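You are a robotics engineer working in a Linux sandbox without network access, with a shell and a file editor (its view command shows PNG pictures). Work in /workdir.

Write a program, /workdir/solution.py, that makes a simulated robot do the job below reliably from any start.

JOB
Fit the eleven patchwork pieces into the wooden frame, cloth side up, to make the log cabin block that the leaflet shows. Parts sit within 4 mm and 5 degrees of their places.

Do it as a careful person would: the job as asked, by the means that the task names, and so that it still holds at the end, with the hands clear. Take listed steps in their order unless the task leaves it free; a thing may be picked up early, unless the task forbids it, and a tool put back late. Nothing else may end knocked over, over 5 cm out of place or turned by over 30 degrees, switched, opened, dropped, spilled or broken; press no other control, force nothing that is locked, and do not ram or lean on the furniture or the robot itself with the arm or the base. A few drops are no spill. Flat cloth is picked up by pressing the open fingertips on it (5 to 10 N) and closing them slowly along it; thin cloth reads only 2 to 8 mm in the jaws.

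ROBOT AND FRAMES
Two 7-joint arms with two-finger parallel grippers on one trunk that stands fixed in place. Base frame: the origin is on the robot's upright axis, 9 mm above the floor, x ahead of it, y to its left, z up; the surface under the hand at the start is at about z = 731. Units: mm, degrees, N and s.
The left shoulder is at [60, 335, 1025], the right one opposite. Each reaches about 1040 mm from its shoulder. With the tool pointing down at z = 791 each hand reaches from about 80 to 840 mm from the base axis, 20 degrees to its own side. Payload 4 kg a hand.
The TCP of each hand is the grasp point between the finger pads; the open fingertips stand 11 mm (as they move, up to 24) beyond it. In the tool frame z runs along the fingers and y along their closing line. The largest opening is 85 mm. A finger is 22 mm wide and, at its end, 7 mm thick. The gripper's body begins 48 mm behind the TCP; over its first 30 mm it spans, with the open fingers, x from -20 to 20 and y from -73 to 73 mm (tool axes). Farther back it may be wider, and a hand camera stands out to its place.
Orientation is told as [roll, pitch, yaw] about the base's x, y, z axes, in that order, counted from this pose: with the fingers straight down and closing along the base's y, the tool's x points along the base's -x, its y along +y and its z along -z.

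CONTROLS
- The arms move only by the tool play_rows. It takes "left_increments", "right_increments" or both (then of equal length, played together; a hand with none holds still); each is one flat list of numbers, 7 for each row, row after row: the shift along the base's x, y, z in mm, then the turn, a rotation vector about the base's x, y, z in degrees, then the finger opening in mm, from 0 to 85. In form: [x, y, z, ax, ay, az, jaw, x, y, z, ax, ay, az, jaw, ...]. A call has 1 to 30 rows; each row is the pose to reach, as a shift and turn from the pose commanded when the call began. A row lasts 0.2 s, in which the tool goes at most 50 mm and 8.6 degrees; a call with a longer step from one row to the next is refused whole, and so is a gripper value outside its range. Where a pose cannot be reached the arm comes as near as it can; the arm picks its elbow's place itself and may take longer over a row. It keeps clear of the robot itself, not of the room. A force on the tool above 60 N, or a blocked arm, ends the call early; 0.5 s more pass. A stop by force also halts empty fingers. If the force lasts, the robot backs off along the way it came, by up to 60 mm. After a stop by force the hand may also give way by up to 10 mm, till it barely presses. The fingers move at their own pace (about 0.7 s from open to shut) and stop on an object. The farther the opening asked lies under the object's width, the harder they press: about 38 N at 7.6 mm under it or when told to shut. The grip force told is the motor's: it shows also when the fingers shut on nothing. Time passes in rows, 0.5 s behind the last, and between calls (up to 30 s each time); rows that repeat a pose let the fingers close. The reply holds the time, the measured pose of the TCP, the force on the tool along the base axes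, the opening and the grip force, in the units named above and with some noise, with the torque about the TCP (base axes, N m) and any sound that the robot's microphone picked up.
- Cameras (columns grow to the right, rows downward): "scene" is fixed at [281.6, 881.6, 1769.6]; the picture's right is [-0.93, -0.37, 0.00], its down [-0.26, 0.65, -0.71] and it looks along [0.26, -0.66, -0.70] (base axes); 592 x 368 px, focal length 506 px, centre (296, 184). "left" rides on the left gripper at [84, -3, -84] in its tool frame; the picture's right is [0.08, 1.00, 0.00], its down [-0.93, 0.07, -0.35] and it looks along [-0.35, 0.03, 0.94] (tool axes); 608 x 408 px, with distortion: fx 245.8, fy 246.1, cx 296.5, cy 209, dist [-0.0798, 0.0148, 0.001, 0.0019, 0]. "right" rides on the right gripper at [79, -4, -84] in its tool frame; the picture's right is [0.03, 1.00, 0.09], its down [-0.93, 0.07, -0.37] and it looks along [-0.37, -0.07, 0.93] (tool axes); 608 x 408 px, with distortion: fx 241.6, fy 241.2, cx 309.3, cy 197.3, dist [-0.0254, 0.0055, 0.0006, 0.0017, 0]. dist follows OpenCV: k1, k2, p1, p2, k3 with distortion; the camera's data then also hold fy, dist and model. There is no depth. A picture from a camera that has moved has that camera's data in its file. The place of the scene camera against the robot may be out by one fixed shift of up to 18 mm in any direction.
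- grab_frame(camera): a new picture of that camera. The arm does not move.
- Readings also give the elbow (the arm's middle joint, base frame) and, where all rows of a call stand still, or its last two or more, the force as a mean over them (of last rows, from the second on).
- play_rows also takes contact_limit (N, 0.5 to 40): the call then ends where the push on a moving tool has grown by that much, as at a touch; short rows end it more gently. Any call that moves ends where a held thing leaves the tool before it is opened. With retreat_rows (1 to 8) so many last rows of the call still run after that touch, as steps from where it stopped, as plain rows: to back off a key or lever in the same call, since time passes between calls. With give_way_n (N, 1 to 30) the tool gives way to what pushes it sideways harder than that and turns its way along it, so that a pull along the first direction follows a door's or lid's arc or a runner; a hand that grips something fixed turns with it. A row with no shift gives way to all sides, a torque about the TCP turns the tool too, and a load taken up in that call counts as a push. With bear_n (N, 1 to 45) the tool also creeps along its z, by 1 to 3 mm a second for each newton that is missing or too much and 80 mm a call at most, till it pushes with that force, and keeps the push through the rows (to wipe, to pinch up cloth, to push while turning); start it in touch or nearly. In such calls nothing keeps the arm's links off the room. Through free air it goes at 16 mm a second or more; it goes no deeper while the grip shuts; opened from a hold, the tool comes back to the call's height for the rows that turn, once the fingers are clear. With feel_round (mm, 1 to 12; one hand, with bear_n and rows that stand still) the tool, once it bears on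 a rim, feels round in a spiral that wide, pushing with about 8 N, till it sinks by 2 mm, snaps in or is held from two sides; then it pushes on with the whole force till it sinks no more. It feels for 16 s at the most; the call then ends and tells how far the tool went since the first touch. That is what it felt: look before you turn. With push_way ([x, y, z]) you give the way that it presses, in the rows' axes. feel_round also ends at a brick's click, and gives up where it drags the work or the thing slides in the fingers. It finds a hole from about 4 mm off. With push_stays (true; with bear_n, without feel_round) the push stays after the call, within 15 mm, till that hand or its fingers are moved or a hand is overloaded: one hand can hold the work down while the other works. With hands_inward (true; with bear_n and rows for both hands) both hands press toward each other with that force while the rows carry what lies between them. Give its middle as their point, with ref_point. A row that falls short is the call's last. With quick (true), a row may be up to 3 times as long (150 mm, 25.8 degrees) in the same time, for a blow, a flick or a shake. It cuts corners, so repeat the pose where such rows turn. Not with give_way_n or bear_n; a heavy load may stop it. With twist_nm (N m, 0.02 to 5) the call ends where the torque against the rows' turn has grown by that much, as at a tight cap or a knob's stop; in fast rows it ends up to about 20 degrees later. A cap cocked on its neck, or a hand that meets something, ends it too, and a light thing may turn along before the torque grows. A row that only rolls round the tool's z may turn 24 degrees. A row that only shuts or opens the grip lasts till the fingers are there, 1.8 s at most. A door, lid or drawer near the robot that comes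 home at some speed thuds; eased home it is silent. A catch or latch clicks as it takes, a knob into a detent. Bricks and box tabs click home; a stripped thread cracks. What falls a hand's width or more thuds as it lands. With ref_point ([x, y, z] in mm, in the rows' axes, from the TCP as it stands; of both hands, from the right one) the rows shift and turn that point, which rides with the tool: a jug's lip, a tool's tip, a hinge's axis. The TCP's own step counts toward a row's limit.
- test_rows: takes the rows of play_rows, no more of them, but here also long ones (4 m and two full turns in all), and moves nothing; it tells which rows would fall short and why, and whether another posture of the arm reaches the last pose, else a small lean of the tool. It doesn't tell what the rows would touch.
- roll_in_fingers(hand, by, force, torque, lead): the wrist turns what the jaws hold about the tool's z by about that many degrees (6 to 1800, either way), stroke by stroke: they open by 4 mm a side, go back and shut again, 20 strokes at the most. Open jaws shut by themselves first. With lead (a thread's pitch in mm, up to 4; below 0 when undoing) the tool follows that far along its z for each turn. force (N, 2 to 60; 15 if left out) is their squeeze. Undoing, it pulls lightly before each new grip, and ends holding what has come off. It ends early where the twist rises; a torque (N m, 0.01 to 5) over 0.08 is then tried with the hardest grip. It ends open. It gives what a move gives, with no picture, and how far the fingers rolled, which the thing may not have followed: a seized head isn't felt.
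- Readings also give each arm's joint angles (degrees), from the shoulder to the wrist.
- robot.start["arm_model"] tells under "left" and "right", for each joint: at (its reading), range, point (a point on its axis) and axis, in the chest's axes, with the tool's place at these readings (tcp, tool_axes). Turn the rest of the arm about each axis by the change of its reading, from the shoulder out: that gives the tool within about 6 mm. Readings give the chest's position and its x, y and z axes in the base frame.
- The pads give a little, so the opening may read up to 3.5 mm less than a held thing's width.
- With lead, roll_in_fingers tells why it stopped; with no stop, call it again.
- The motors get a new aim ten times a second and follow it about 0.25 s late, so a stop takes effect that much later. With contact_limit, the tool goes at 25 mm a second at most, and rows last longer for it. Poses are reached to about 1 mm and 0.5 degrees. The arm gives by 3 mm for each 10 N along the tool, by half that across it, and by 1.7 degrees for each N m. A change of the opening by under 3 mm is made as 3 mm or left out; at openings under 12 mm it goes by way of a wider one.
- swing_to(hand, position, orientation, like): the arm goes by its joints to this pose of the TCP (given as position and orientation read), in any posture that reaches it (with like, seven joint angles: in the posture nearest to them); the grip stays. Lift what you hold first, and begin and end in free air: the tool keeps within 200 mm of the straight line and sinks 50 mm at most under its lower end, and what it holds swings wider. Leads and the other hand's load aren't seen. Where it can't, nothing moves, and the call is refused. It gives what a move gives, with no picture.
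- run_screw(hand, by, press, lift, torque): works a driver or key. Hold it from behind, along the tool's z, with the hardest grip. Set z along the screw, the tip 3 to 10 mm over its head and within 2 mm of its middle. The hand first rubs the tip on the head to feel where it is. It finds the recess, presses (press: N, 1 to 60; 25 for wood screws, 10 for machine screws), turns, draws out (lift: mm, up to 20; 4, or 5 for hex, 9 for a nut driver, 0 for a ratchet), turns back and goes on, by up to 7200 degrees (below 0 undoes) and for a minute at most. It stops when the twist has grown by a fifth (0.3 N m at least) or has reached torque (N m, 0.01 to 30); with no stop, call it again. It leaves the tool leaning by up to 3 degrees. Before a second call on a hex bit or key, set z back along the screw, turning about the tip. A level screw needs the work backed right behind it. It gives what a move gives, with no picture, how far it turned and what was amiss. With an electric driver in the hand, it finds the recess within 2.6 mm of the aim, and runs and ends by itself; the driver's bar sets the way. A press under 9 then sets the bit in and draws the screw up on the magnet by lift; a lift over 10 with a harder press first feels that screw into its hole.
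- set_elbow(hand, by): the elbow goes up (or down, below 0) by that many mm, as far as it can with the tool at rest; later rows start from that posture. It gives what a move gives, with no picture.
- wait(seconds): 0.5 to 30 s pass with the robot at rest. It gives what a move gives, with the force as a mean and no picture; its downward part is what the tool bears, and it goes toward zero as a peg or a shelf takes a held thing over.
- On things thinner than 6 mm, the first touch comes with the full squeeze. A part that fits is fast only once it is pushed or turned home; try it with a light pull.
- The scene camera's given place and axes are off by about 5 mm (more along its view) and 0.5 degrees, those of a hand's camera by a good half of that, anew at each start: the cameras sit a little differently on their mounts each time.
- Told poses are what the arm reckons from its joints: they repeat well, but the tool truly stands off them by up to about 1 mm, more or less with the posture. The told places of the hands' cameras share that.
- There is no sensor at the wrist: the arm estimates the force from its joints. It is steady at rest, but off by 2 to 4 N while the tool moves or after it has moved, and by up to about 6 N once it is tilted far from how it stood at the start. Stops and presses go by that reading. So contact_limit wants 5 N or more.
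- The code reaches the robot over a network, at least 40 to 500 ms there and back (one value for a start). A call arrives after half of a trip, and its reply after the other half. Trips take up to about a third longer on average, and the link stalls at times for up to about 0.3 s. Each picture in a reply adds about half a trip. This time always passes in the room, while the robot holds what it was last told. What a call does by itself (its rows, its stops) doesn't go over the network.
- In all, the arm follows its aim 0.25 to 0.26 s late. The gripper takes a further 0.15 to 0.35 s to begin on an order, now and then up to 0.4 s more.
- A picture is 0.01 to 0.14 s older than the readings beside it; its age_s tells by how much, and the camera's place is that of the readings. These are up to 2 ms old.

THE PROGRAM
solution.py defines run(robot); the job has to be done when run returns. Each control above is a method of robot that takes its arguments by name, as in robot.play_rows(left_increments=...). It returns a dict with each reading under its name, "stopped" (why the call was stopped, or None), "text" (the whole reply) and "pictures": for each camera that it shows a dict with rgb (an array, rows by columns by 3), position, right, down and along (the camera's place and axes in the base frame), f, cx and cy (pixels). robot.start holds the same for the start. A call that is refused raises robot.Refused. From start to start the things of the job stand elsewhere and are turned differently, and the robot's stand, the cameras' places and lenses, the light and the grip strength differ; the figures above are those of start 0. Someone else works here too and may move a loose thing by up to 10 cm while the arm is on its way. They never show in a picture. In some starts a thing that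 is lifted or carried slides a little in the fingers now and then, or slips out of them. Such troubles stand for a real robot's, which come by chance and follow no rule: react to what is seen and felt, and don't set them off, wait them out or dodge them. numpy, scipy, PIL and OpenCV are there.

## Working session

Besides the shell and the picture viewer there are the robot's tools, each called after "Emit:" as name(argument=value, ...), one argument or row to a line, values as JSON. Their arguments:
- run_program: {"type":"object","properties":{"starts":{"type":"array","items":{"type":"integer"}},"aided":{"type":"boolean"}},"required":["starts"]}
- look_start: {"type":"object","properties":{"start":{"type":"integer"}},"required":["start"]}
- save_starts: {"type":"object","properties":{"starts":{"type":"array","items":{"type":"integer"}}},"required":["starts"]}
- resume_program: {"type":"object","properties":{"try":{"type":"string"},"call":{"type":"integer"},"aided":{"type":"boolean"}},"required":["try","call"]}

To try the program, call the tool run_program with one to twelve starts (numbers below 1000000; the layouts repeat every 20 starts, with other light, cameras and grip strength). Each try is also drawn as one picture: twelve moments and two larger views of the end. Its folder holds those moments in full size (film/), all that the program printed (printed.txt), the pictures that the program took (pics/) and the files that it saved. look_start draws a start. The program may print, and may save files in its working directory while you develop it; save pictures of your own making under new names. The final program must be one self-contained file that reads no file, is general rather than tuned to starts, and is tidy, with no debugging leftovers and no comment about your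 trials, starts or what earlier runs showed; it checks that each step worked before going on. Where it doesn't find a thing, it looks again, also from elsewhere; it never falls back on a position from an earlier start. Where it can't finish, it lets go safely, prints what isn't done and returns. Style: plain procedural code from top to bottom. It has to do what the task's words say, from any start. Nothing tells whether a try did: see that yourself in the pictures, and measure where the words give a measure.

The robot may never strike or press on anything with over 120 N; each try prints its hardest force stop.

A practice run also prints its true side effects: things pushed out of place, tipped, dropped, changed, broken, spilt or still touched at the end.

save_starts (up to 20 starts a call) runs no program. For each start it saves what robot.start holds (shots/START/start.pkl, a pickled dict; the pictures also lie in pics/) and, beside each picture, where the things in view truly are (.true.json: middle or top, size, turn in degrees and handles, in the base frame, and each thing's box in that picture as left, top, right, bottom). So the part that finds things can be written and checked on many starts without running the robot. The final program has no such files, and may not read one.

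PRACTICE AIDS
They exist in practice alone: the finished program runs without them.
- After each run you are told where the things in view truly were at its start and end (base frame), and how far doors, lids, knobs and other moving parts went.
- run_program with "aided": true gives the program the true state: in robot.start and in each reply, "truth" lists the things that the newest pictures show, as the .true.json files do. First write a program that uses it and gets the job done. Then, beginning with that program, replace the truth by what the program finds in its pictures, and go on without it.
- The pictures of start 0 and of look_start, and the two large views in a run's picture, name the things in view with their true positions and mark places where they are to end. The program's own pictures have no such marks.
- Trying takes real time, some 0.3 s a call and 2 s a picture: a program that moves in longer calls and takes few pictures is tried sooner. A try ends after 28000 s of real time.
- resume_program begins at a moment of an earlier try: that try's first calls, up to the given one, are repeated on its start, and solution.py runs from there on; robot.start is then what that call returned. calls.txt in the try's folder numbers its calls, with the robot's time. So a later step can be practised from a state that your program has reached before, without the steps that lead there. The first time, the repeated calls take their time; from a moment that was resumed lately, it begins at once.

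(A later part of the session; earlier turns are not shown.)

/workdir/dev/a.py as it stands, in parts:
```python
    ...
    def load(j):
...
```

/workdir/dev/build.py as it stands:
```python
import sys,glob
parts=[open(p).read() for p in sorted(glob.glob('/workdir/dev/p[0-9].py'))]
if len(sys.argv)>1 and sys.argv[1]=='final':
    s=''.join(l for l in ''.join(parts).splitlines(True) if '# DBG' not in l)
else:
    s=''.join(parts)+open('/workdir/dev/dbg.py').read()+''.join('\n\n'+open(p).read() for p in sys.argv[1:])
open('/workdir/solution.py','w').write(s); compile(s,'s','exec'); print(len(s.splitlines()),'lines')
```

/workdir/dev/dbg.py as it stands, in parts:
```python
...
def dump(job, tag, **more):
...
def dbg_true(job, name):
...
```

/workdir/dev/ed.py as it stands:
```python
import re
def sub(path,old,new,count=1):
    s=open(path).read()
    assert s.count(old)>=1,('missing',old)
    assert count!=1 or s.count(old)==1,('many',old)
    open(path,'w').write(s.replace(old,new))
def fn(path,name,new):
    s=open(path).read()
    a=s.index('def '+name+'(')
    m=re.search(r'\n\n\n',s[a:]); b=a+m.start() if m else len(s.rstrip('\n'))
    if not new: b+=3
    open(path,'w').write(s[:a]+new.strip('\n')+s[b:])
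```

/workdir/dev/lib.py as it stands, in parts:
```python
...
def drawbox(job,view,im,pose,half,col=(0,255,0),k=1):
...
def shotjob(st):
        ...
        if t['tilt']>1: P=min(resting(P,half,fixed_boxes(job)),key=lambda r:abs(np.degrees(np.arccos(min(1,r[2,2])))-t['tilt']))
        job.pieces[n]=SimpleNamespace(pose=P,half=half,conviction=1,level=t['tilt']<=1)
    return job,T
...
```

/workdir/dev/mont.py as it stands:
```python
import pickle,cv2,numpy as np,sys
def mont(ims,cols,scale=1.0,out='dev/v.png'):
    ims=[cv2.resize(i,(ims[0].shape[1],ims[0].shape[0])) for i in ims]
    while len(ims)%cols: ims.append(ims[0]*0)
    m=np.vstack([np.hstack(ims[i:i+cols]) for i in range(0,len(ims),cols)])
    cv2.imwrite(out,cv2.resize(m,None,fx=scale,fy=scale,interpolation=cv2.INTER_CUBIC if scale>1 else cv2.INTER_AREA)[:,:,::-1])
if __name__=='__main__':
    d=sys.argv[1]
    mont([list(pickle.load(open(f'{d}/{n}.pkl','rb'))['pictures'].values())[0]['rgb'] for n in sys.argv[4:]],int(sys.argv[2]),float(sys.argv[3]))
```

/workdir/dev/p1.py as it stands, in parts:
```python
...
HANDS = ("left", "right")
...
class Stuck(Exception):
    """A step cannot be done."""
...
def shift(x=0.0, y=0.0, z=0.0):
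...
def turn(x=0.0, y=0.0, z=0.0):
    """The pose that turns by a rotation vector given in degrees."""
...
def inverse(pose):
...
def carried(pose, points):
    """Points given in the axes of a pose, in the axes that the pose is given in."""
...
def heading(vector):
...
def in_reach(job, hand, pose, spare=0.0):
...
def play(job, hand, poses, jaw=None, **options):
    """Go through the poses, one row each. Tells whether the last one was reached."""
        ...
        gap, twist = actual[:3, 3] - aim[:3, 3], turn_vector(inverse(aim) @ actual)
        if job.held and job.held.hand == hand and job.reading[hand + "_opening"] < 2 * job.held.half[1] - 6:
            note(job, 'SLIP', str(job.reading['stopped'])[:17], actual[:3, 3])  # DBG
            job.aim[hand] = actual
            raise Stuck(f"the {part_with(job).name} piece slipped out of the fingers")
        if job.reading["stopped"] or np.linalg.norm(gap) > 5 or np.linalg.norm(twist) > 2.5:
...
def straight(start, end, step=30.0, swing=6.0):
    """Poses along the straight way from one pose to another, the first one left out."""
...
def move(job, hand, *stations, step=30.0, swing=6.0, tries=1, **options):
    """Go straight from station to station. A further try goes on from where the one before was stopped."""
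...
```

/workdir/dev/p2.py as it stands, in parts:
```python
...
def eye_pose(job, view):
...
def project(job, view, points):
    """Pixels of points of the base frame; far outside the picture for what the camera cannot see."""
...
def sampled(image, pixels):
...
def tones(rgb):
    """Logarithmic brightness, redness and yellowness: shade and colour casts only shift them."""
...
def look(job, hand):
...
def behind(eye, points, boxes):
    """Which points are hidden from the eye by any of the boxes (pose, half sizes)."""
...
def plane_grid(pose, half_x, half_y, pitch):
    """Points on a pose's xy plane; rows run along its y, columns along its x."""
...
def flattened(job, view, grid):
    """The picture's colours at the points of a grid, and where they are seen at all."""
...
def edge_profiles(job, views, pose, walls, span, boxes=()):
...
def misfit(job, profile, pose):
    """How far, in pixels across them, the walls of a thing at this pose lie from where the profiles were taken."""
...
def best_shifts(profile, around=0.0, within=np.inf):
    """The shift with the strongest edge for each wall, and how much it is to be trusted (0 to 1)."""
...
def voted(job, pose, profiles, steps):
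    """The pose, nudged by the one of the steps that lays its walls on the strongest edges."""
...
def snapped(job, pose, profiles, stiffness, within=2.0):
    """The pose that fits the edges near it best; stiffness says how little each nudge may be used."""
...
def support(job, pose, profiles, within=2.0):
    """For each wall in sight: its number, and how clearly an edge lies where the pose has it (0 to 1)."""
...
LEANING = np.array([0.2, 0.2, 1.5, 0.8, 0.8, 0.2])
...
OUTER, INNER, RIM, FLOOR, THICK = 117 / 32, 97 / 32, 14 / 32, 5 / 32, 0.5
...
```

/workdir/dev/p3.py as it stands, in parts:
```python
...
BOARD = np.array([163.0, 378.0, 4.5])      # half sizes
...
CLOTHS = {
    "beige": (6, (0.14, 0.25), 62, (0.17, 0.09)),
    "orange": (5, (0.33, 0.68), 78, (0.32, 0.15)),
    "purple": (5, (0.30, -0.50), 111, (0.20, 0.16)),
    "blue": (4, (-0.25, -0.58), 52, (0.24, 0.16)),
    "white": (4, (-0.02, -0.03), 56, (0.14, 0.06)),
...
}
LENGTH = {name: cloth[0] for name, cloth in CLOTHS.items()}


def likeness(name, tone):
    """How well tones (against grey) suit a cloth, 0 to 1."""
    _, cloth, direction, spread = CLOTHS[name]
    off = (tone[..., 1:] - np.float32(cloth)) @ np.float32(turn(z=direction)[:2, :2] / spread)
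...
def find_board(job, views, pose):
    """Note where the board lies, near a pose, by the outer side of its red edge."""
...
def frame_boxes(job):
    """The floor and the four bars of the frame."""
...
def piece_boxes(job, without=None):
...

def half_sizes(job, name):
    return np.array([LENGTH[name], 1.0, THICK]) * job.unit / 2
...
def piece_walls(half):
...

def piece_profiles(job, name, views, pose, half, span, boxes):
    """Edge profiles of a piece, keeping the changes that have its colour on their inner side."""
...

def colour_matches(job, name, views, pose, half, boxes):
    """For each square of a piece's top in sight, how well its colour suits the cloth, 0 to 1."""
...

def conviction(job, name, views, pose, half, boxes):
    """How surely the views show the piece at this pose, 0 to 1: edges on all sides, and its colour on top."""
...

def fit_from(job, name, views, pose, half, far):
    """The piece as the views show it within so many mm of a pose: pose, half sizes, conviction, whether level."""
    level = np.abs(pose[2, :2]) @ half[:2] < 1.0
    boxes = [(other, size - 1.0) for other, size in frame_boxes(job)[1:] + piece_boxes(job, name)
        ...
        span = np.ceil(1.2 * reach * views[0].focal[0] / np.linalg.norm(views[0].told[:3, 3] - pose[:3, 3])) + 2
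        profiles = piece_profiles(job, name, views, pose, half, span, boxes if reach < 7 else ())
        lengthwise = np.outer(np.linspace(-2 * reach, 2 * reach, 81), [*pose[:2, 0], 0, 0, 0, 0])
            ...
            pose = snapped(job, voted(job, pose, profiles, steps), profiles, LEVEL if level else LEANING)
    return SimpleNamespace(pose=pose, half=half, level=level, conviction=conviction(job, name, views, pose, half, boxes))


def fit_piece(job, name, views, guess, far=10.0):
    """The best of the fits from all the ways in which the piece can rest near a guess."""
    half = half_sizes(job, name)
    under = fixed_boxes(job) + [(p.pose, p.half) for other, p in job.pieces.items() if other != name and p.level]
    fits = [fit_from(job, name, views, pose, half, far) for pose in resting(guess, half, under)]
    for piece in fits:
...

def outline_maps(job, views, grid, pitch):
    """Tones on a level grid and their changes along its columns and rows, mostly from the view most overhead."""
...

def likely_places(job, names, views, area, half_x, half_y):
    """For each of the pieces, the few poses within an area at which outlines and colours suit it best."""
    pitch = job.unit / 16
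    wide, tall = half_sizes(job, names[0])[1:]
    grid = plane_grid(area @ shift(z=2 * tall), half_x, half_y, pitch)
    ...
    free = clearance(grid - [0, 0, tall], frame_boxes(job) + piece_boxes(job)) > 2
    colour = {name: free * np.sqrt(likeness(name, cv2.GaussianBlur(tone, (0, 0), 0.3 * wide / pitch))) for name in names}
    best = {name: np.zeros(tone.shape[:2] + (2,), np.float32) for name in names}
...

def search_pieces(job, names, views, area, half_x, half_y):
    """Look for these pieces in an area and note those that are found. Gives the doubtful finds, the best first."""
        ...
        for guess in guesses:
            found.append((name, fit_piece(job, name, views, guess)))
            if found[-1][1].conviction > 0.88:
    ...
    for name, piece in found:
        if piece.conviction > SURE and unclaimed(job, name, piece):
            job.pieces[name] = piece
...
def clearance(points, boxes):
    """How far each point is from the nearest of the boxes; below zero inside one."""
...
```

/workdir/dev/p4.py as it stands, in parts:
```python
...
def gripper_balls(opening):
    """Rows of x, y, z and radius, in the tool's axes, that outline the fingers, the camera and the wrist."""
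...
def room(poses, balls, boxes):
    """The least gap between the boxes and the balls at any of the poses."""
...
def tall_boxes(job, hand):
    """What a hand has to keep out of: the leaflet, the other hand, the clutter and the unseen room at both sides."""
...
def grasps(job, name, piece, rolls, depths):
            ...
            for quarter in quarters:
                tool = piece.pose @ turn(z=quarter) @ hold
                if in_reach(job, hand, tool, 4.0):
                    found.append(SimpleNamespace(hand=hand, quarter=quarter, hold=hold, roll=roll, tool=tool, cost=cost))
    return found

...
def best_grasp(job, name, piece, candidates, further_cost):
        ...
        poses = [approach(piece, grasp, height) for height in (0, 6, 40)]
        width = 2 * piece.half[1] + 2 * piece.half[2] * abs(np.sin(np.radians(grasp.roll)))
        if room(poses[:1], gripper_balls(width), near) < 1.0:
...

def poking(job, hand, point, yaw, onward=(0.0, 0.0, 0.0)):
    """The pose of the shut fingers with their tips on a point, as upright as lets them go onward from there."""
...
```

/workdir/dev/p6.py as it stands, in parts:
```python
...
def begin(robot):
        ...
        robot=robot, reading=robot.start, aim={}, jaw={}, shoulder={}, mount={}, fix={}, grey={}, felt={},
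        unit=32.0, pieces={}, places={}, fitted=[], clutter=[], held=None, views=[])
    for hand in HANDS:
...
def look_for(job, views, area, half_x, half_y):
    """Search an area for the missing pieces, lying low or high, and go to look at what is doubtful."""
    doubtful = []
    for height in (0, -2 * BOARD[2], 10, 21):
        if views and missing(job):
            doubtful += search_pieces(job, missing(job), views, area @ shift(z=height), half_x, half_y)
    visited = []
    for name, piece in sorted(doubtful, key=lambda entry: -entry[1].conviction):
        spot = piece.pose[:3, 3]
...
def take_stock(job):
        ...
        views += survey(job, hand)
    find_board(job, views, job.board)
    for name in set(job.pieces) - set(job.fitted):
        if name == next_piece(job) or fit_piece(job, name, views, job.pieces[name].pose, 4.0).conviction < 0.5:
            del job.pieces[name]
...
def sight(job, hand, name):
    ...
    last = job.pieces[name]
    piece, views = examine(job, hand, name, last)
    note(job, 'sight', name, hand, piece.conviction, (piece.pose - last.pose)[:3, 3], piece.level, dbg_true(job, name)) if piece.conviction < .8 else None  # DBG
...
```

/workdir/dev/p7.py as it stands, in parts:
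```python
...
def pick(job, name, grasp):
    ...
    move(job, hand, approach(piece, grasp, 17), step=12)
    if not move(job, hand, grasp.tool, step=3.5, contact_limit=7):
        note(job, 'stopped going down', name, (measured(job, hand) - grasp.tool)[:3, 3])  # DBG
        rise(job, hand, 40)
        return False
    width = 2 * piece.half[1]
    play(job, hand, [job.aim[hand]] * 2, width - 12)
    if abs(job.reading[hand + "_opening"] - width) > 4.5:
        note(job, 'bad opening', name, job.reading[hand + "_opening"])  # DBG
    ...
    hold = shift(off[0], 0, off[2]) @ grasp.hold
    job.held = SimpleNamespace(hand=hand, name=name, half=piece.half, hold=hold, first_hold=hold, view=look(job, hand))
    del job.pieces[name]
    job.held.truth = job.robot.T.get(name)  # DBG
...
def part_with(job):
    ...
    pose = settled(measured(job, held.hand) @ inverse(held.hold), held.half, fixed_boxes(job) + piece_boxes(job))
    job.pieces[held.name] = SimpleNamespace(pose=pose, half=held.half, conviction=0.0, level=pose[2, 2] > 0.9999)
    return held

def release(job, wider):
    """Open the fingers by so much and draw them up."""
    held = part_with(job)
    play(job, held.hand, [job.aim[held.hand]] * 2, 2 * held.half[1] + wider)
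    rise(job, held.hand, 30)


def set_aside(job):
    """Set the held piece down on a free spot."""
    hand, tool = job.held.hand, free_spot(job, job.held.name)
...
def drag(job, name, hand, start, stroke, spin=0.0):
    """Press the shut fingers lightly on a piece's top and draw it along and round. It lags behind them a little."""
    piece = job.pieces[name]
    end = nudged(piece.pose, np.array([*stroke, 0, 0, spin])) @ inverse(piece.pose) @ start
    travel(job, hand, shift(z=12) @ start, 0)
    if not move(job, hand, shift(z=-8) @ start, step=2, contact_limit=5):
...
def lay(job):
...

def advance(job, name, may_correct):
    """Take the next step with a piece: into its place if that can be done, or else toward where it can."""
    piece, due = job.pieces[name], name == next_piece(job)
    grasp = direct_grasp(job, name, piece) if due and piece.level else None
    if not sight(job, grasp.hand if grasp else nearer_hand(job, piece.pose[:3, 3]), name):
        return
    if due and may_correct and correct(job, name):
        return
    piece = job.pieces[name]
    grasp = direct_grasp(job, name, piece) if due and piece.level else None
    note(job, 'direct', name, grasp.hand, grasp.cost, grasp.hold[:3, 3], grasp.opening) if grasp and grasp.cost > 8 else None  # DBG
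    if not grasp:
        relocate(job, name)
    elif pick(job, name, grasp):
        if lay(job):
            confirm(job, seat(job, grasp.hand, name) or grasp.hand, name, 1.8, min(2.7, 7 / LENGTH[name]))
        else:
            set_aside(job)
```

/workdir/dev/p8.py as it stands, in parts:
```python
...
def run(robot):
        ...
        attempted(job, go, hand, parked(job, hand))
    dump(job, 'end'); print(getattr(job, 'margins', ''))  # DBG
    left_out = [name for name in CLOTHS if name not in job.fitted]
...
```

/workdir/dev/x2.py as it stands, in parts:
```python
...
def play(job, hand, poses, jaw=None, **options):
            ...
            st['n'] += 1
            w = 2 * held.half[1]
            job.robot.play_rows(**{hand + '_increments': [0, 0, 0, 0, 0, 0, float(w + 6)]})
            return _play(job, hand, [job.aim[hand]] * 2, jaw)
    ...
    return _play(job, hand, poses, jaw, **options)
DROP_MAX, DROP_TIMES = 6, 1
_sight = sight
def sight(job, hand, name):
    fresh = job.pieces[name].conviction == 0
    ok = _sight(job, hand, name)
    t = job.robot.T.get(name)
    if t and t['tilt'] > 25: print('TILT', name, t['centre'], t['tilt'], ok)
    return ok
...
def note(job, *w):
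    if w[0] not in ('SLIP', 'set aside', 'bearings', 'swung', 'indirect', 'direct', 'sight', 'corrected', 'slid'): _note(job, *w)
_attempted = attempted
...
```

```bash
cd /workdir; export OMP_NUM_THREADS=1; mkdir -p dev/bak1; cp dev/p?.py dev/bak1/; cat > dev/e.py <<'E'
from ed import *
p='dev/p3.py'
sub(p,'''LENGTH = {name: cloth[0] for name, cloth in CLOTHS.items()}
''','''LENGTH = {name: cloth[0] for name, cloth in CLOTHS.items()}
BACKING = (0, (0.16, 0.31), 62, (0.20, 0.10))
FACES = ("cloth", "edge", "back")          # what of a piece may be uppermost
''')
sub(p,'''suit a cloth, 0 to 1."""
    _, cloth, direction, spread = CLOTHS[name]''','''suit a cloth, or the pieces' plain back, 0 to 1."""
    _, cloth, direction, spread = CLOTHS.get(name, BACKING)''')
fn(p,'half_sizes','''
def half_sizes(job, name, face="cloth"):
    return np.array([LENGTH[name], *((THICK, 1.0) if face == "edge" else (1.0, THICK))]) * job.unit / 2


def top_colour(name, face):
    return face if face == "back" else name
''')
fn(p,'piece_profiles','''
def piece_profiles(job, name, face, views, pose, span, boxes):
    """Edge profiles of a piece, keeping the changes that have its colour on their inner side."""
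    profiles = edge_profiles(job, views, pose, piece_walls(half_sizes(job, name, face)), span, boxes)
    contrast = 0.6 + 3 * np.hypot(*CLOTHS.get(top_colour(name, face), BACKING)[1])
    colours = [name] if face == "cloth" else [name, "back"]
    for profile in profiles:
        top = likeness(top_colour(name, face), profile.insides[1])
        fall = np.max([likeness(colour, profile.insides[0]) - likeness(colour, profile.insides[0] + profile.outer)
                       for colour in colours], 0)
        profile.strength *= np.clip(4 * top, 0.1, 1) * np.clip(1.6 + 2 * fall, 0.3, 1) / contrast
    return profiles
''')
fn(p,'colour_matches','''
def colour_matches(job, name, face, views, pose, boxes):
    """For each square of a piece's top in sight, how well its colour suits, 0 to 1."""
    matches, half = [], half_sizes(job, name, face)
    for view, cell in product(views, np.arange(LENGTH[name]) - (LENGTH[name] - 1) / 2):
        grid = plane_grid(pose @ shift(cell * job.unit, 0, half[2]), job.unit / 2 - 3, half[1] - 3, 2.0)
        rgb, seen = flattened(job, view, grid)
        if seen.mean() > 0.6 and not behind(eye_pose(job, view)[:3, 3], grid[::4, ::4], boxes).any():
            match = likeness(top_colour(name, face), tones(rgb[seen].mean(0)) - job.grey[view.hand])
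            # A gap in the block has the colour of a back too, but it is darker than what is around it.
            around = flattened(job, view, 2.5 * grid - 1.5 * grid.mean((0, 1)))[0]
            matches.append(0.0 if face == "back" and rgb.mean() < 0.75 * around.mean() else min(1.0, 2.5 * match))
    return matches


def printedness(job, name, views, pose, boxes):
    """How the marks on a broad side stand out in close views: above 1 for cloth, below for the back, 1 if unseen."""
    half, found = half_sizes(job, name), []
    grid = plane_grid(pose @ shift(z=half[2]), half[0] - 6, half[1] - 6, 1.0)
    for view in views:
        eye, pixels = eye_pose(job, view)[:3, 3], project(job, view, grid)
        distance = np.linalg.norm(eye - pose[:3, 3])
        seen = (sampled(view.clear, pixels) > 0.99) & (sampled(view.rgb, pixels).max(-1) < 240) & ~behind(eye, grid, boxes)
        if distance < 270 and (eye - grid[0, 0]) @ pose[:3, 2] > 0.35 * distance and seen.mean() > 0.3:
            light = np.sqrt(view.rgb.mean(-1))
            marks = np.abs(cv2.GaussianBlur(light, (0, 0), 0.9) - cv2.GaussianBlur(light, (0, 0), 1.8))
            grain = np.median(marks[(view.clear > 0) & (light < 15.5)])
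            found.append(np.percentile(sampled(marks, pixels)[seen], 90) / (2.7 * grain + 1e-6))
    return np.mean(found or [1.0])
''')
fn(p,'conviction','''
def conviction(job, name, face, views, pose, boxes):
    """How surely the views show the piece at this pose, 0 to 1: edges on all sides, and its looks on top."""
    index, clear = support(job, pose, piece_profiles(job, name, face, views, pose, 2.5, boxes))
    outward = piece_walls(half_sizes(job, name, face))[index, 2]
    sides = [clear[outward @ way > 0.5] for way in ((1, 0, 0), (-1, 0, 0), (0, 1, 0), (0, -1, 0))]
    sides = [side.mean() if len(side) else 0.35 for side in sides]
    colours = colour_matches(job, name, face, views, pose, boxes)
    job.why = (np.array(sides), np.array(colours))  # DBG
    sure = (np.mean(sides) + min(sides) / 2) / 1.5 * np.mean(colours or [0.0])
    marked = printedness(job, name, views, pose, boxes) if sure > 0.4 and face != "edge" else 1.0
    job.marked = marked  # DBG
    return sure * (0.6 if (marked > 1 if face == "back" else marked < 1) else 1.0)
''')
sub(p,'''def fit_from(job, name, views, pose, half, far):
    """The piece as the views show it within so many mm of a pose: pose, half sizes, conviction, whether level."""
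    level =''','''def fit_from(job, name, face, views, pose, far):
    """The piece, with this face up, as the views show it within so many mm of a pose."""
    half = half_sizes(job, name, face)
    level =''')
sub(p,'piece_profiles(job, name, views, pose, half, span, boxes if','piece_profiles(job, name, face, views, pose, span, boxes if')
sub(p,'''    return SimpleNamespace(pose=pose, half=half, level=level, conviction=conviction(job, name, views, pose, half, boxes))''','''    sure = conviction(job, name, face, views, pose, boxes)
    return SimpleNamespace(pose=pose, half=half, face=face, level=level, conviction=sure)''')
sub(p,'def fit_piece(job, name, views, guess, far=10.0):','def fit_piece(job, name, face, views, guess, far=10.0):')
sub(p,'''    half = half_sizes(job, name)
    under =''','''    half = half_sizes(job, name, face)
    under =''')
sub(p,'fit_from(job, name, views, pose, half, far) for','fit_from(job, name, face, views, pose, far) for')
sub(p,'''def outline_maps(''','''def fit_any_way_up(job, name, views, piece):
    """The piece as fitted so far, unless it shows better with another face up or turned another way."""
    yaws = {1: range(0, 180, 30), 2: (-30, 0, 30)}.get(LENGTH[name], [0])
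    fits = [fit_piece(job, name, face, views, piece.pose @ turn(z=yaw), 14.0) for face, yaw in product(FACES, yaws)]
    fits = [fit_from(job, name, fit.face, views, fit.pose, 4.0) if not fit.level and fit.conviction > 0.3 else fit
            for fit in fits]
    fits = [fit for fit in fits if fit.conviction > piece.conviction + 0.05 and apart(job, name, fit)]
    return max(fits, key=lambda fit: fit.conviction, default=piece)


def outline_maps(''')
sub(p,'def likely_places(job, names, views,','def likely_places(job, names, face, views,')
sub(p,'half_sizes(job, names[0])[1:]','half_sizes(job, names[0], face)[1:]')
sub(p,'''    colour = {name: free * np.sqrt(likeness(name, cv2.GaussianBlur(tone, (0, 0), 0.3 * wide / pitch))) for name in names}''','''    tone = cv2.GaussianBlur(tone, (0, 0), 0.3 * wide / pitch)
    colour = {name: free * np.sqrt(likeness(top_colour(name, face), tone)) for name in names}''')
sub(p,'def search_pieces(job, names, views,','def search_pieces(job, names, face, views,')
sub(p,'likely_places(job, names, views, area','likely_places(job, names, face, views, area')
sub(p,'fit_piece(job, name, views, guess)','fit_piece(job, name, face, views, guess)')
fn(p,'unclaimed','''
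def apart(job, name, piece):
    """Whether no other piece is known to lie where this one seems to."""
    core = carried(piece.pose, np.linspace([4 - piece.half[0], 0, 0], [piece.half[0] - 4, 0, 0], 20))
    return clearance(core, piece_boxes(job, name)).min() > 0


def unclaimed(job, name, piece):
    return name not in job.pieces and apart(job, name, piece)
''')
E
python3 dev/e.py
cat > dev/t24.py <<'E'
from t9 import *
def show(cases):
  ims=[]
  for f in cases:
    d=pickle.load(open(f,'rb')); job=d['job']; n=d['name']; V=d['views']
    t=time.time()
    pc=fit_piece(job,n,getattr(d['last'],'face','cloth'),V,d['last'].pose,14.); c0=pc.conviction
    pc=fit_any_way_up(job,n,V,pc)
    print(f,n,round(c0,2),pc.face,round(pc.conviction,2),pc.pose[:3,3],round(heading(pc.pose[:3,0])),np.degrees(np.arccos(pc.pose[2,2])).round(),d['T'].get(n) and [d['T'][n][k] for k in('centre','yaw','tilt')],round(time.time()-t))
    for v in (V*3)[:3]:
        c=project(job,v,pc.pose[:3,3]); r=35+18*LENGTH[n]; k=4
        im=cv2.resize(v.rgb.astype(np.uint8),None,fx=k,fy=k,interpolation=cv2.INTER_CUBIC); drawbox(job,v,im,pc.pose,pc.half,k=k)
        ims.append(cv2.resize(cv2.getRectSubPix(im,(2*r*k,2*r*k),tuple(map(float,c*k))),(260,260),interpolation=cv2.INTER_AREA))
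  mont(ims,6)
if __name__=='__main__':
  show(sys.argv[1:] or ['runs/026_start58/d0721_sight.pkl']+[f'runs/027_start{a}_sight.pkl' for a in ('2/d0147','3/d0769','4/d0277')])
E
python3 dev/t24.py
```

```text
runs/026_start58/d0721_sight.pkl red 0.21 edge 0.44 [697.94   3.81 772.85] -171 42.0 None 4
runs/027_start2/d0147_sight.pkl beige 0.2 cloth 0.2 [ 638.58 -292.3   771.25] -129 0.0 [[655.0, -325.0, 763.0], 24.0, 36] 1
runs/027_start3/d0769_sight.pkl cream 0.16 edge 0.53 [636.79 -11.58 789.56] -62 53.0 [[645.0, 11.0, 775.0], -92.0, 143] 2
runs/027_start4/d0277_sight.pkl orange 0.22 edge 0.98 [598.11 323.38 755.38] 156 0.0 [[597.0, 323.0, 756.0], -24.0, 90] 0
```

View /workdir/dev/v.png

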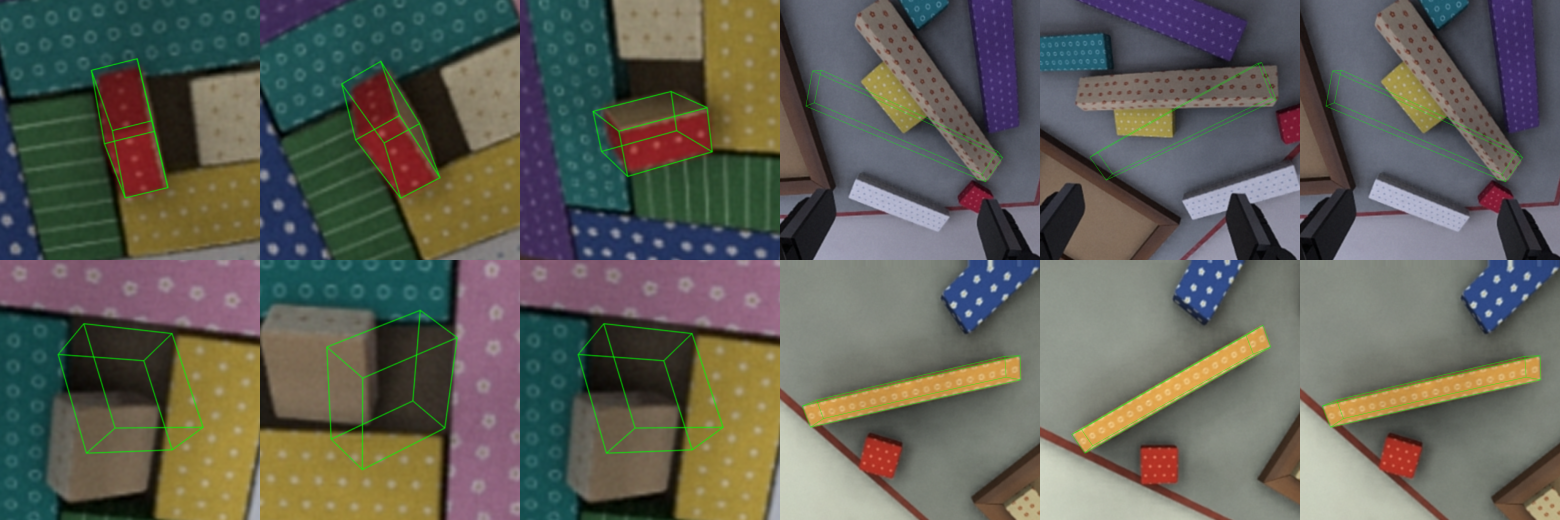

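```bash
cd /workdir; export OMP_NUM_THREADS=1; cat > dev/a.py <<'E'
from t9 import *
d=pickle.load(open('runs/026_start58/d0721_sight.pkl','rb')); job=d['job']; n=d['name']; V=d['views']
pc=fit_any_way_up(job,n,V,fit_piece(job,n,'cloth',V,d['last'].pose,14.))
for k in range(3):
    pc=fit_from(job,n,pc.face,V,pc.pose,3.); print(pc.conviction,job.why,pc.pose[:3,3],pc.pose[2,:3])
boxes=[(o,s-1) for o,s in piece_boxes(job,n)]
for p in piece_profiles(job,n,pc.face,V,pc.pose,2.5,boxes):
    print(p.index,best_shifts(p,misfit(job,p,pc.pose),2.0),p.strength.max(1),p.width)
d=pickle.load(open('runs/027_start3/d0769_sight.pkl','rb')); job=d['job']; n=d['name']; V=d['views']
for dx,dy in ((0,0),(8,-8),(-8,5)):
    pc=fit_piece(job,n,'cloth',V,shift(645+dx,11+dy,775),14.); print(pc.conviction)
    pc=fit_any_way_up(job,n,V,pc);print(pc.face,pc.conviction,pc.pose[:3,3],pc.pose[2,:3])
E
python3 dev/a.py
```

```text
0.45294836797648 (array([1.  , 0.02, 0.7 , 0.97]), array([1., 1., 1.])) [697.93   3.71 772.7 ] [-0.67 -0.03  0.74]
0.45409436066117365 (array([1.  , 0.02, 0.7 , 0.96]), array([1., 1., 1.])) [697.93   3.7  772.56] [-0.67 -0.03  0.74]
0.4437131661838965 (array([1.  , 0.  , 0.7 , 0.97]), array([1., 1., 1.])) [697.95   3.78 772.39] [-0.67 -0.03  0.74]
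[0 1 2 3 4 5 6 7] (array([ 0.  ,  0.25,  0.  , -1.5 , -2.5 , -2.5 ,  0.5 ,  0.5 ]), array([1., 1., 1., 1., 0., 0., 1., 1.], dtype=float32)) [0.41 0.43 0.38 0.41 0.64 0.64 0.6  0.65] [ 0.    0.    0.    0.   30.16 30.13  0.    0.  ]
[0 1 2 3 4 5 6 7] (array([ 0.  ,  0.  ,  0.25,  1.5 , -2.5 , -2.5 , -0.25,  0.  ]), array([1.  , 1.  , 0.76, 1.  , 0.  , 0.  , 1.  , 1.  ], dtype=float32)) [0.43 0.42 0.18 0.37 0.6  0.58 0.57 0.58] [ 0.    0.    4.49  4.75 22.74 22.59  0.    0.  ]
[0 1 2 3 4 5 6 7] (array([ 0.  ,  0.  , -0.75, -0.25, -2.5 , -2.5 , -0.75, -0.25]), array([1.  , 1.  , 0.16, 1.  , 0.  , 0.  , 1.  , 1.  ], dtype=float32)) [0.42 0.37 0.09 0.32 0.06 0.56 0.54 0.55] [ 0.    0.   10.25 10.46  8.6   8.47  0.    0.  ]
0.4405819820594796
back 0.8279166666666731 [643.85  10.95 777.17] [ 0.01 -0.71  0.71]
0.39723968482017696
back 0.8362499999999994 [643.48   9.54 778.87] [ 0.02 -0.74  0.67]
0.5344000000000009
back 0.7587499999999997 [644.38  11.86 774.34] [0.61 0.02 0.79]
```

```bash
cd /workdir; export OMP_NUM_THREADS=1; cat > dev/a.py <<'E'
from t9 import *
d=pickle.load(open('runs/026_start58/d0721_sight.pkl','rb')); job=d['job']; n=d['name']; V=d['views']
pc0=fit_any_way_up(job,n,V,fit_piece(job,n,'cloth',V,d['last'].pose,14.))
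for w in (3,4,6):
  pc=pc0
  for k in range(2):
    P=snapped(job,pc.pose,piece_profiles(job,n,pc.face,V,pc.pose,w+1,()),LEANING/3,w)
    pc=fit_from(job,n,pc.face,V,P,3.); print(w,pc.conviction,job.why,pc.pose[:3,3],pc.pose[2,:3])
print([printedness(job,n,V,pc.pose@turn(x=a),piece_boxes(job,n)) for a in (-90,90)],pc.pose[:3,1])
E
python3 dev/a.py
```

```text
3 0.44361092725975637 (array([1.  , 0.01, 0.67, 0.96]), array([1., 1., 1.])) [697.89   3.84 772.35] [-0.66 -0.04  0.75]
3 0.4469158404403269 (array([1.  , 0.01, 0.67, 0.98]), array([1., 1., 1.])) [697.88   4.08 771.85] [-0.65 -0.04  0.75]
4 0.44530317145917114 (array([1.  , 0.  , 0.69, 0.98]), array([1., 1., 1.])) [697.87   3.83 771.61] [-0.64 -0.04  0.76]
4 0.7026803677446397 (array([0.99, 0.57, 0.55, 0.99]), array([1., 1., 1.])) [697.36   4.28 769.79] [-0.58 -0.03  0.81]
6 0.44469143955243906 (array([1.  , 0.  , 0.69, 0.98]), array([1., 1., 1.])) [697.84   3.85 771.5 ] [-0.64 -0.04  0.77]
6 0.5992724996970753 (array([0.99, 0.59, 0.34, 0.99]), array([1., 1., 1.])) [697.14   4.89 769.82] [-0.58 -0.06  0.81]
[np.float64(1.0), np.float64(1.0)] [ 0.23 -0.97 -0.06]
```

```bash
cd /workdir; export OMP_NUM_THREADS=1; cat > dev/a.py <<'E'
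from t9 import *
d=pickle.load(open('runs/026_start58/d0721_sight.pkl','rb')); job=d['job']; n=d['name']; V=d['views']
pc0=fit_any_way_up(job,n,V,fit_piece(job,n,'cloth',V,d['last'].pose,14.))
for seed in range(4):
  pc=pc0
  steps=np.random.default_rng(seed).normal(0,[2,2,2.5,5,5,3],(8000,6))
  for k in range(3):
    t=time.time()
    P=voted(job,pc.pose,piece_profiles(job,n,pc.face,V,pc.pose,9,()),steps)
    pc=fit_from(job,n,pc.face,V,P,3.); print(seed,round(pc.conviction,2),job.why[0],pc.pose[:3,3],pc.pose[2,:3],round(time.time()-t,2))
E
python3 dev/a.py; grep -n "fit_piece\|fit_from\|colour_matches\|piece_profiles\|search_pieces" dev/p[4-8].py
```

```text
0 0.52 [1.   0.2  0.57 0.99] [697.18   4.15 768.25] [-0.51  0.    0.86] 0.05
0 0.54 [0.98 0.22 0.64 0.97] [696.64   4.13 768.11] [-0.44 -0.01  0.9 ] 0.05
0 0.73 [0.98 0.61 0.61 0.98] [697.03   4.06 769.15] [-0.5  -0.01  0.87] 0.05
1 0.71 [0.99 0.63 0.55 0.99] [696.99   4.15 768.66] [-0.52 -0.    0.86] 0.05
1 0.52 [0.99 0.16 0.64 0.97] [696.95   4.11 768.38] [-0.48 -0.01  0.88] 0.05
1 0.53 [1.   0.19 0.63 0.99] [696.99   4.14 767.88] [-0.49 -0.    0.87] 0.04
2 0.64 [0.98 0.7  0.4  0.98] [696.88   5.06 769.71] [-0.54 -0.06  0.84] 0.05
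2 0.54 [0.99 0.29 0.38 0.98] [696.71   5.3  768.89] [-0.52 -0.09  0.85] 0.05
2 0.43 [0.98 0.03 0.57 0.96] [696.37   6.03 768.09] [-0.49 -0.12  0.86] 0.05
3 0.68 [0.98 0.57 0.52 0.99] [697.34   4.36 769.71] [-0.59 -0.04  0.81] 0.04
3 0.47 [1.   0.11 0.49 0.99] [697.16   4.17 768.09] [-0.51  0.02  0.86] 0.05
3 0.47 [1.   0.11 0.51 0.99] [696.93   4.37 768.08] [-0.49 -0.01  0.87] 0.05
dev/p6.py:77:    search_pieces(job, list(CLOTHS), views, job.board, 300, 540)
dev/p6.py:131:        found = fit_piece(job, name, views, piece.pose, 14.0)
dev/p6.py:143:            doubtful += search_pieces(job, missing(job), views, area @ shift(z=height), half_x, half_y)
dev/p6.py:163:        if name == next_piece(job) or fit_piece(job, name, views, job.pieces[name].pose, 4.0).conviction < 0.5:
dev/p7.py:42:    clear = support(job, piece.pose, piece_profiles(job, name, [view], piece.pose, piece.half, 7, boxes), 6.0)[1]
dev/p7.py:43:    matches = colour_matches(job, name, [view], piece.pose, piece.half, boxes)
dev/p7.py:219:        matches = colour_matches(job, other, views, place_of(job, other), half_sizes(job, other), ())
dev/p7.py:224:    fits = [fit_from(job, name, views, place_of(job, name) @ shift(y=y), half_sizes(job, name), 7.0) for y in (0, -14)]
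```

```bash
cd /workdir; export OMP_NUM_THREADS=1; cat > dev/e.py <<'E'
from ed import *
p='dev/p3.py'
fn(p,'fit_any_way_up','''
def fit_any_way_up(job, name, views, piece):
    """The piece as fitted so far, unless it shows better with another face up or turned another way."""
    yaws, chance = {1: range(0, 180, 30), 2: (-30, 0, 30)}.get(LENGTH[name], [0]), np.random.default_rng(0)
    best, bar = piece, piece.conviction + 0.05
    for face, yaw in product(FACES, yaws):
        fit = fit_piece(job, name, face, views, piece.pose @ turn(z=yaw), 14.0)
        for _ in range(6 if fit.conviction > 0.3 and not fit.level else 0):
            profiles = piece_profiles(job, name, face, views, fit.pose, 9, ())
            pose = voted(job, fit.pose, profiles, chance.normal(0, [2, 2, 2.5, 5, 5, 3], (8000, 6)))
            fit = max(fit, fit_from(job, name, face, views, pose, 3.0), key=lambda fit: fit.conviction)
        if fit.conviction - 0.05 * (not fit.level) > bar and fit.pose[2, 2] > 0.65 and apart(job, name, fit):
            best, bar = fit, fit.conviction - 0.05 * (not fit.level)
    return best
''')
sub(p,'''            match = likeness(top_colour(name, face), tones(rgb[seen].mean(0)) - job.grey[view.hand])
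            # A gap in the block has the colour of a back too, but it is darker than what is around it.
            around = flattened(job, view, 2.5 * grid - 1.5 * grid.mean((0, 1)))[0]
            matches.append(0.0 if face == "back" and rgb.mean() < 0.75 * around.mean() else min(1.0, 2.5 * match))
''','''            tone = tones(rgb[seen].mean(0)) - job.grey[view.hand]
            # A gap in the block has the colour of a piece's back, but it is darker than what is around it.
            around = flattened(job, view, 2.5 * grid - 1.5 * grid.mean((0, 1)))[0]
            gap = face != "cloth" and likeness("back", tone) > 0.1 and rgb.mean() < 0.75 * around.mean()
            matches.append(0.0 if gap else min(1.0, 2.5 * likeness(top_colour(name, face), tone)))
''')

p='dev/p6.py'
sub(p,'search_pieces(job, list(CLOTHS), views,','search_pieces(job, list(CLOTHS), "cloth", views,')
fn(p,'examine','''
def examine(job, hand, name, piece, looks):
    """Look closely at where a piece should be, from more sides if one leaves doubt. Gives what is found there."""
    views, found = [], piece
    for count, angle in enumerate((90, 35, 145)):
        yaws = heading(piece.pose[:3, 0]) + angle + np.add.outer([0, 180], [0, -20, 20]).ravel()
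        views += look_at(job, hand, piece.pose[:3, 3], 200, yaws, 12 * count)
        found = fit_piece(job, name, piece.face, views, piece.pose, 14.0)
        if name in job.fallen and count:
            found = fit_any_way_up(job, name, views, found)
        sure = found.conviction > 0.8
        if len(views) >= (looks if sure and found.level else 2) and (sure or found.conviction < 0.3):
            break
    return found, views
''')
sub(p,'''    doubtful = []
    for height in (0, -2 * BOARD[2], 10, 21):
        if views and missing(job):
            doubtful += search_pieces(job, missing(job), views, area @ shift(z=height), half_x, half_y)
''','''    doubtful = []
    for face, height in product(FACES, (0, -2 * BOARD[2], 10, 21)):
        names = [name for name in missing(job) if face == "cloth" or name in job.fallen]
        if views and names:
            doubtful += search_pieces(job, names, face, views, area @ shift(z=height), half_x, half_y)
''')
sub(p,'''        if name == next_piece(job) or fit_piece(job, name, views, job.pieces[name].pose, 4.0).conviction < 0.5:
''','''        piece = job.pieces[name]
        if name == next_piece(job) or fit_piece(job, name, piece.face, views, piece.pose, 4.0).conviction < 0.5:
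''')
sub(p,'''    find_board(job, views, job.board)
''','''    find_board(job, views, job.board)
    job.fallen.add(next_piece(job))
''')
sub(p,'examine(job, hand, name, last)','examine(job, hand, name, last, 2 if name in job.fallen else 1)')
sub(p,'fitted=[], clutter=[]','fitted=[], fallen=set(), clutter=[]')

p='dev/p1.py'
sub(p,'< 2 * job.held.half[1] - 6:','< job.held.width - 6:')
sub(p,'''            raise Stuck(f"the {part_with''','''            job.fallen.add(job.held.name)
            raise Stuck(f"the {part_with''')

p='dev/p4.py'
sub(p,'''                    found.append(SimpleNamespace(hand=hand, quarter=quarter, hold=hold, roll=roll, tool=tool, cost=cost))''',
'''                    found.append(SimpleNamespace(
                        hand=hand, quarter=quarter, hold=hold, roll=roll, width=2 * half[1], cost=cost))''')
sub(p,'''                tool = piece.pose @ turn(z=quarter) @ hold
                if in_reach(job, hand, tool, 4.0):''','''                if in_reach(job, hand, piece.pose @ turn(z=quarter) @ hold, 4.0):''')
sub(p,'width = 2 * piece.half[1] + 2 *','width = grasp.width + 2 *')
sub(p,'''def poking(''','''def turning_grasp(job, name, piece):
    """The best grasp of a short piece by its ends, so far aslant that the wrist can stand it on edge; or None."""
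    half = piece.half[[1, 0, 2]]
    candidates = [SimpleNamespace(hand=hand, quarter=quarter, roll=0, width=2 * half[1], cost=abs(pitch - 40) / 4,
                                  hold=turn(z=90) @ hold_of(half, -4, pitch, 0, 2 * half[2] - 3))
                  for hand, quarter, pitch in product(HANDS, range(0, 360, 90 * LENGTH[name]), (32, 40, 48))]
    return best_grasp(job, name, piece, candidates, lambda grasp: 0.0)


def poking(''')

p='dev/p7.py'
sub(p,'piece_profiles(job, name, [view], piece.pose, piece.half, 7, boxes)','piece_profiles(job, name, piece.face, [view], piece.pose, 7, boxes)')
sub(p,'colour_matches(job, name, [view], piece.pose, piece.half, boxes)','colour_matches(job, name, piece.face, [view], piece.pose, boxes)')
sub(p,'move(job, hand, grasp.tool, step=3.5','move(job, hand, approach(piece, grasp, 0), step=3.5')
sub(p,'- grasp.tool)','- approach(piece, grasp, 0))')
sub(p,'''    width = 2 * piece.half[1]
    play(job, hand, [job.aim[hand]] * 2, width - 12)
    if abs(job.reading[hand + "_opening"] - width) > 4.5:''','''    play(job, hand, [job.aim[hand]] * 2, grasp.width - 12)
    if abs(job.reading[hand + "_opening"] - grasp.width) > 4.5:''')
sub(p,'''    job.held = SimpleNamespace(hand=hand, name=name, half=piece.half, hold=hold, first_hold=hold, view=look(job, hand))
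''','''    job.held = SimpleNamespace(hand=hand, name=name, face=piece.face, half=piece.half, width=grasp.width,
                               hold=hold, first_hold=hold, view=look(job, hand))
''')
sub(p,'''    job.pieces[held.name] = SimpleNamespace(pose=pose, half=held.half, conviction=0.0, level=pose[2, 2] > 0.9999)''',
'''    job.pieces[held.name] = SimpleNamespace(pose=pose, half=held.half, face=held.face, level=pose[2, 2] > 0.9999)''')
fn(p,'release','''
def release(job, wider):
    """Open the fingers by so much and draw them up, along their pads."""
    held = part_with(job)
    start = job.aim[held.hand]
    play(job, held.hand, [start] * 2, held.width + wider)
    way = np.array([0, 0, 1]) - start[2, 1] * start[:3, 1]
    move(job, held.hand, shift(*8 * way) @ start, shift(*30 * way / way[2]) @ start, step=16)
''')
sub(p,'colour_matches(job, other, views, place_of(job, other), half_sizes(job, other), ())','colour_matches(job, other, "cloth", views, place_of(job, other), ())')
sub(p,'fit_from(job, name, views, place_of(job, name) @ shift(y=y), half_sizes(job, name), 7.0)','fit_from(job, name, "cloth", views, place_of(job, name) @ shift(y=y), 7.0)')
sub(p,'''def advance(''','''def find_cloth_side(job, name):
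    """Look at both sides of a piece that stands on edge, and note its pose with the cloth toward its y."""
    piece, views = job.pieces[name], []
    yaws = heading(piece.pose[:3, 0]) + np.add.outer([0, 180], [0, -25, 25]).ravel()
    for side in (1, -1):
        views += look_at(job, nearer_hand(job, piece.pose[:3, 3]), carried(piece.pose, [0, 110 * side, 0]), 170, yaws)
    boxes = frame_boxes(job) + piece_boxes(job, name)
    front, rear = (printedness(job, name, views, piece.pose @ turn(x=angle), boxes) for angle in (-90, 90))
    note(job, 'sides', front, rear)  # DBG
    dump(job, 'sides', name=name, views=views)  # DBG
    if rear > front:
        piece.pose = piece.pose @ turn(z=180)


def turn_up(job, name):
    """Give a piece a quarter turn toward cloth side up: set it down tipped so far that it settles on the next face."""
    piece = job.pieces[name]
    if piece.face == "edge":
        find_cloth_side(job, name)
        grasp, angle, face = any_grasp(job, name, piece), 42, "cloth"
    elif LENGTH[name] > 2:
        raise Stuck(f"the {name} piece lies cloth side down and is too long to be turned in the fingers")
    else:
        grasp, angle, face = piece.level and turning_grasp(job, name, piece), 82, "edge"
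    note(job, 'turn', name, piece.face, piece.level, grasp and grasp.hand, dbg_true(job, name))  # DBG
    if not grasp:
        relocate(job, name)
    elif pick(job, name, grasp):
        held, half = job.held, half_sizes(job, name, face)
        tipped = shift(0, half[1], -half[2]) @ turn(x=angle) @ shift(0, *held.half[1:])
        held.hold, held.half, held.face = tipped @ held.hold, half, face
        tool = free_spot(job, name)
        travel(job, held.hand, shift(z=20) @ tool)
        move(job, held.hand, shift(z=-1) @ tool, step=3, contact_limit=6)
        release(job, 10)


def advance(''')
fn(p,'advance','''
def advance(job, name, may_correct):
    """Take the next step with a piece: into its place if that can be done, or else toward where it can."""
    piece, due = job.pieces[name], name == next_piece(job)
    grasp = direct_grasp(job, name, piece) if due and piece.level else None
    if not sight(job, grasp.hand if grasp else nearer_hand(job, piece.pose[:3, 3]), name):
        return
    piece = job.pieces[name]
    if piece.face != "cloth":
        turn_up(job, name)
        return
    if due and may_correct and correct(job, name):
        return
    grasp = direct_grasp(job, name, piece) if due and piece.level else None
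    note(job, 'direct', name, grasp.hand, grasp.cost, grasp.hold[:3, 3], grasp.opening) if grasp and grasp.cost > 8 else None  # DBG
    if not grasp:
        relocate(job, name)
    elif pick(job, name, grasp):
        if lay(job):
            confirm(job, seat(job, grasp.hand, name) or grasp.hand, name, 1.8, min(2.7, 7 / LENGTH[name]))
        else:
            set_aside(job)
''')
E
python3 dev/e.py; grep -n "grasp.tool\|\.conviction" dev/p[4-8].py | cut -c1-140; cat dev/x1.py | head -30
```

```text
dev/p6.py:134:        sure = found.conviction > 0.8
dev/p6.py:135:        if len(views) >= (looks if sure and found.level else 2) and (sure or found.conviction < 0.3):
dev/p6.py:148:    for name, piece in sorted(doubtful, key=lambda entry: -entry[1].conviction):
dev/p6.py:154:            note(job, 'doubtful', name, piece.pose[:3, 3], piece.conviction, dbg_true(job, name))  # DBG
dev/p6.py:155:            if piece.conviction > SURE - 0.05 and unclaimed(job, name, piece):
dev/p6.py:168:        if name == next_piece(job) or fit_piece(job, name, piece.face, views, piece.pose, 4.0).conviction < 0.5:
dev/p6.py:190:    note(job, 'sight', name, hand, piece.conviction, (piece.pose - last.pose)[:3, 3], piece.level, dbg_true(job, name)) if pie
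dev/p6.py:191:    if piece.conviction > SURE - 0.1:
dev/p7.py:227:    piece = max(fits, key=lambda fit: fit.conviction)
dev/p7.py:229:    note(job, 'confirm', name, None if height is None else height - top[2], piece.conviction, off, dbg_truth(job, name)) if no
dev/p7.py:231:    if down and piece.conviction > 0.4 and abs(off[0]) < 3 and -across < off[1] < 3 and abs(off[3]) < askew:
dev/p7.py:232:        margin(job, 'confirm', piece.conviction)  # DBG
def run(robot):
    job=truejob(robot); T=job.T; h='left'; n='white'
    for depth in (2,4,6,8,10,12,14):
        t=T[n]; P=shift(*t['centre'])@turn(z=t['yaw']); way=P[:3,1]*(1 if depth%4 else -1)
        tool=tool_pose(P[:3,3]-way*36+[0,0,8-depth+24.3],t['yaw']+(180 if abs(wrapped(t['yaw']))<60 else 0))
        travel(job,h,shift(z=25)@tool,0)
        move(job,h,tool,shift(*way*17)@tool,step=4,rest=1)
        job.upd(robot.grab_frame(camera=h)); m=measured(job,h)
        print(depth,'thick',(np.array(T[n]['centre'])-m[:3,3]-24*m[:3,2])@way-job.unit/2,m[2,3]-24.3-T[n]['foot_top_z'][1])
        move(job,h,shift(*way*14)@tool,shift(*way*14+[0,0,30])@tool,step=10)
```

```bash
cd /workdir; export OMP_NUM_THREADS=1; python3 - <<'E'
import sys; sys.path.insert(0,'dev')
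from ed import *
sub('dev/x2.py',"""            w = 2 * held.half[1]
""","""            w = held.width
            if ROLL:
                P = job.aim[hand] @ inverse(held.hold)
                a = _rng.uniform(40, 62)
                opts = [raised(job, P @ turn(x=s * a) @ held.hold, hand_balls(job, hand)) for s in (1, -1)]
                opts = [o for o in opts if workable(job, hand, [o], 60) and room([o], gripper_balls(60), tall_boxes(job, hand)) > 60]
                if opts: _play(job, hand, straight(job.aim[hand], shift(z=20) @ opts[0]) + [opts[0]]); w += 20
""")
sub('dev/x2.py',"DROP_MAX, DROP_TIMES = 6, 1","DROP_MAX, DROP_TIMES, ROLL = 6, 1, True")
sub('dev/x2.py',"    fresh = job.pieces[name].conviction == 0\n","")
sub('dev/x2.py',"t['tilt'], ok)","t['tilt'], ok and job.pieces[name].face)")
sub('dev/x2.py',"'corrected', 'slid')","'corrected', 'slid', 'doubtful')")
sub('dev/p8.py',"print(getattr(job, 'margins', ''))","print(getattr(job, 'margins', ''), [(k, t['tilt']) for k, t in robot.T.items() if k in CLOTHS and t.get('tilt', 0) > 2] or '')")
sub('dev/lib.py',"half=half,conviction=1","half=half,face='cloth',conviction=1")
E
python3 dev/build.py dev/x2.py
```

```text
2143 lines
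```

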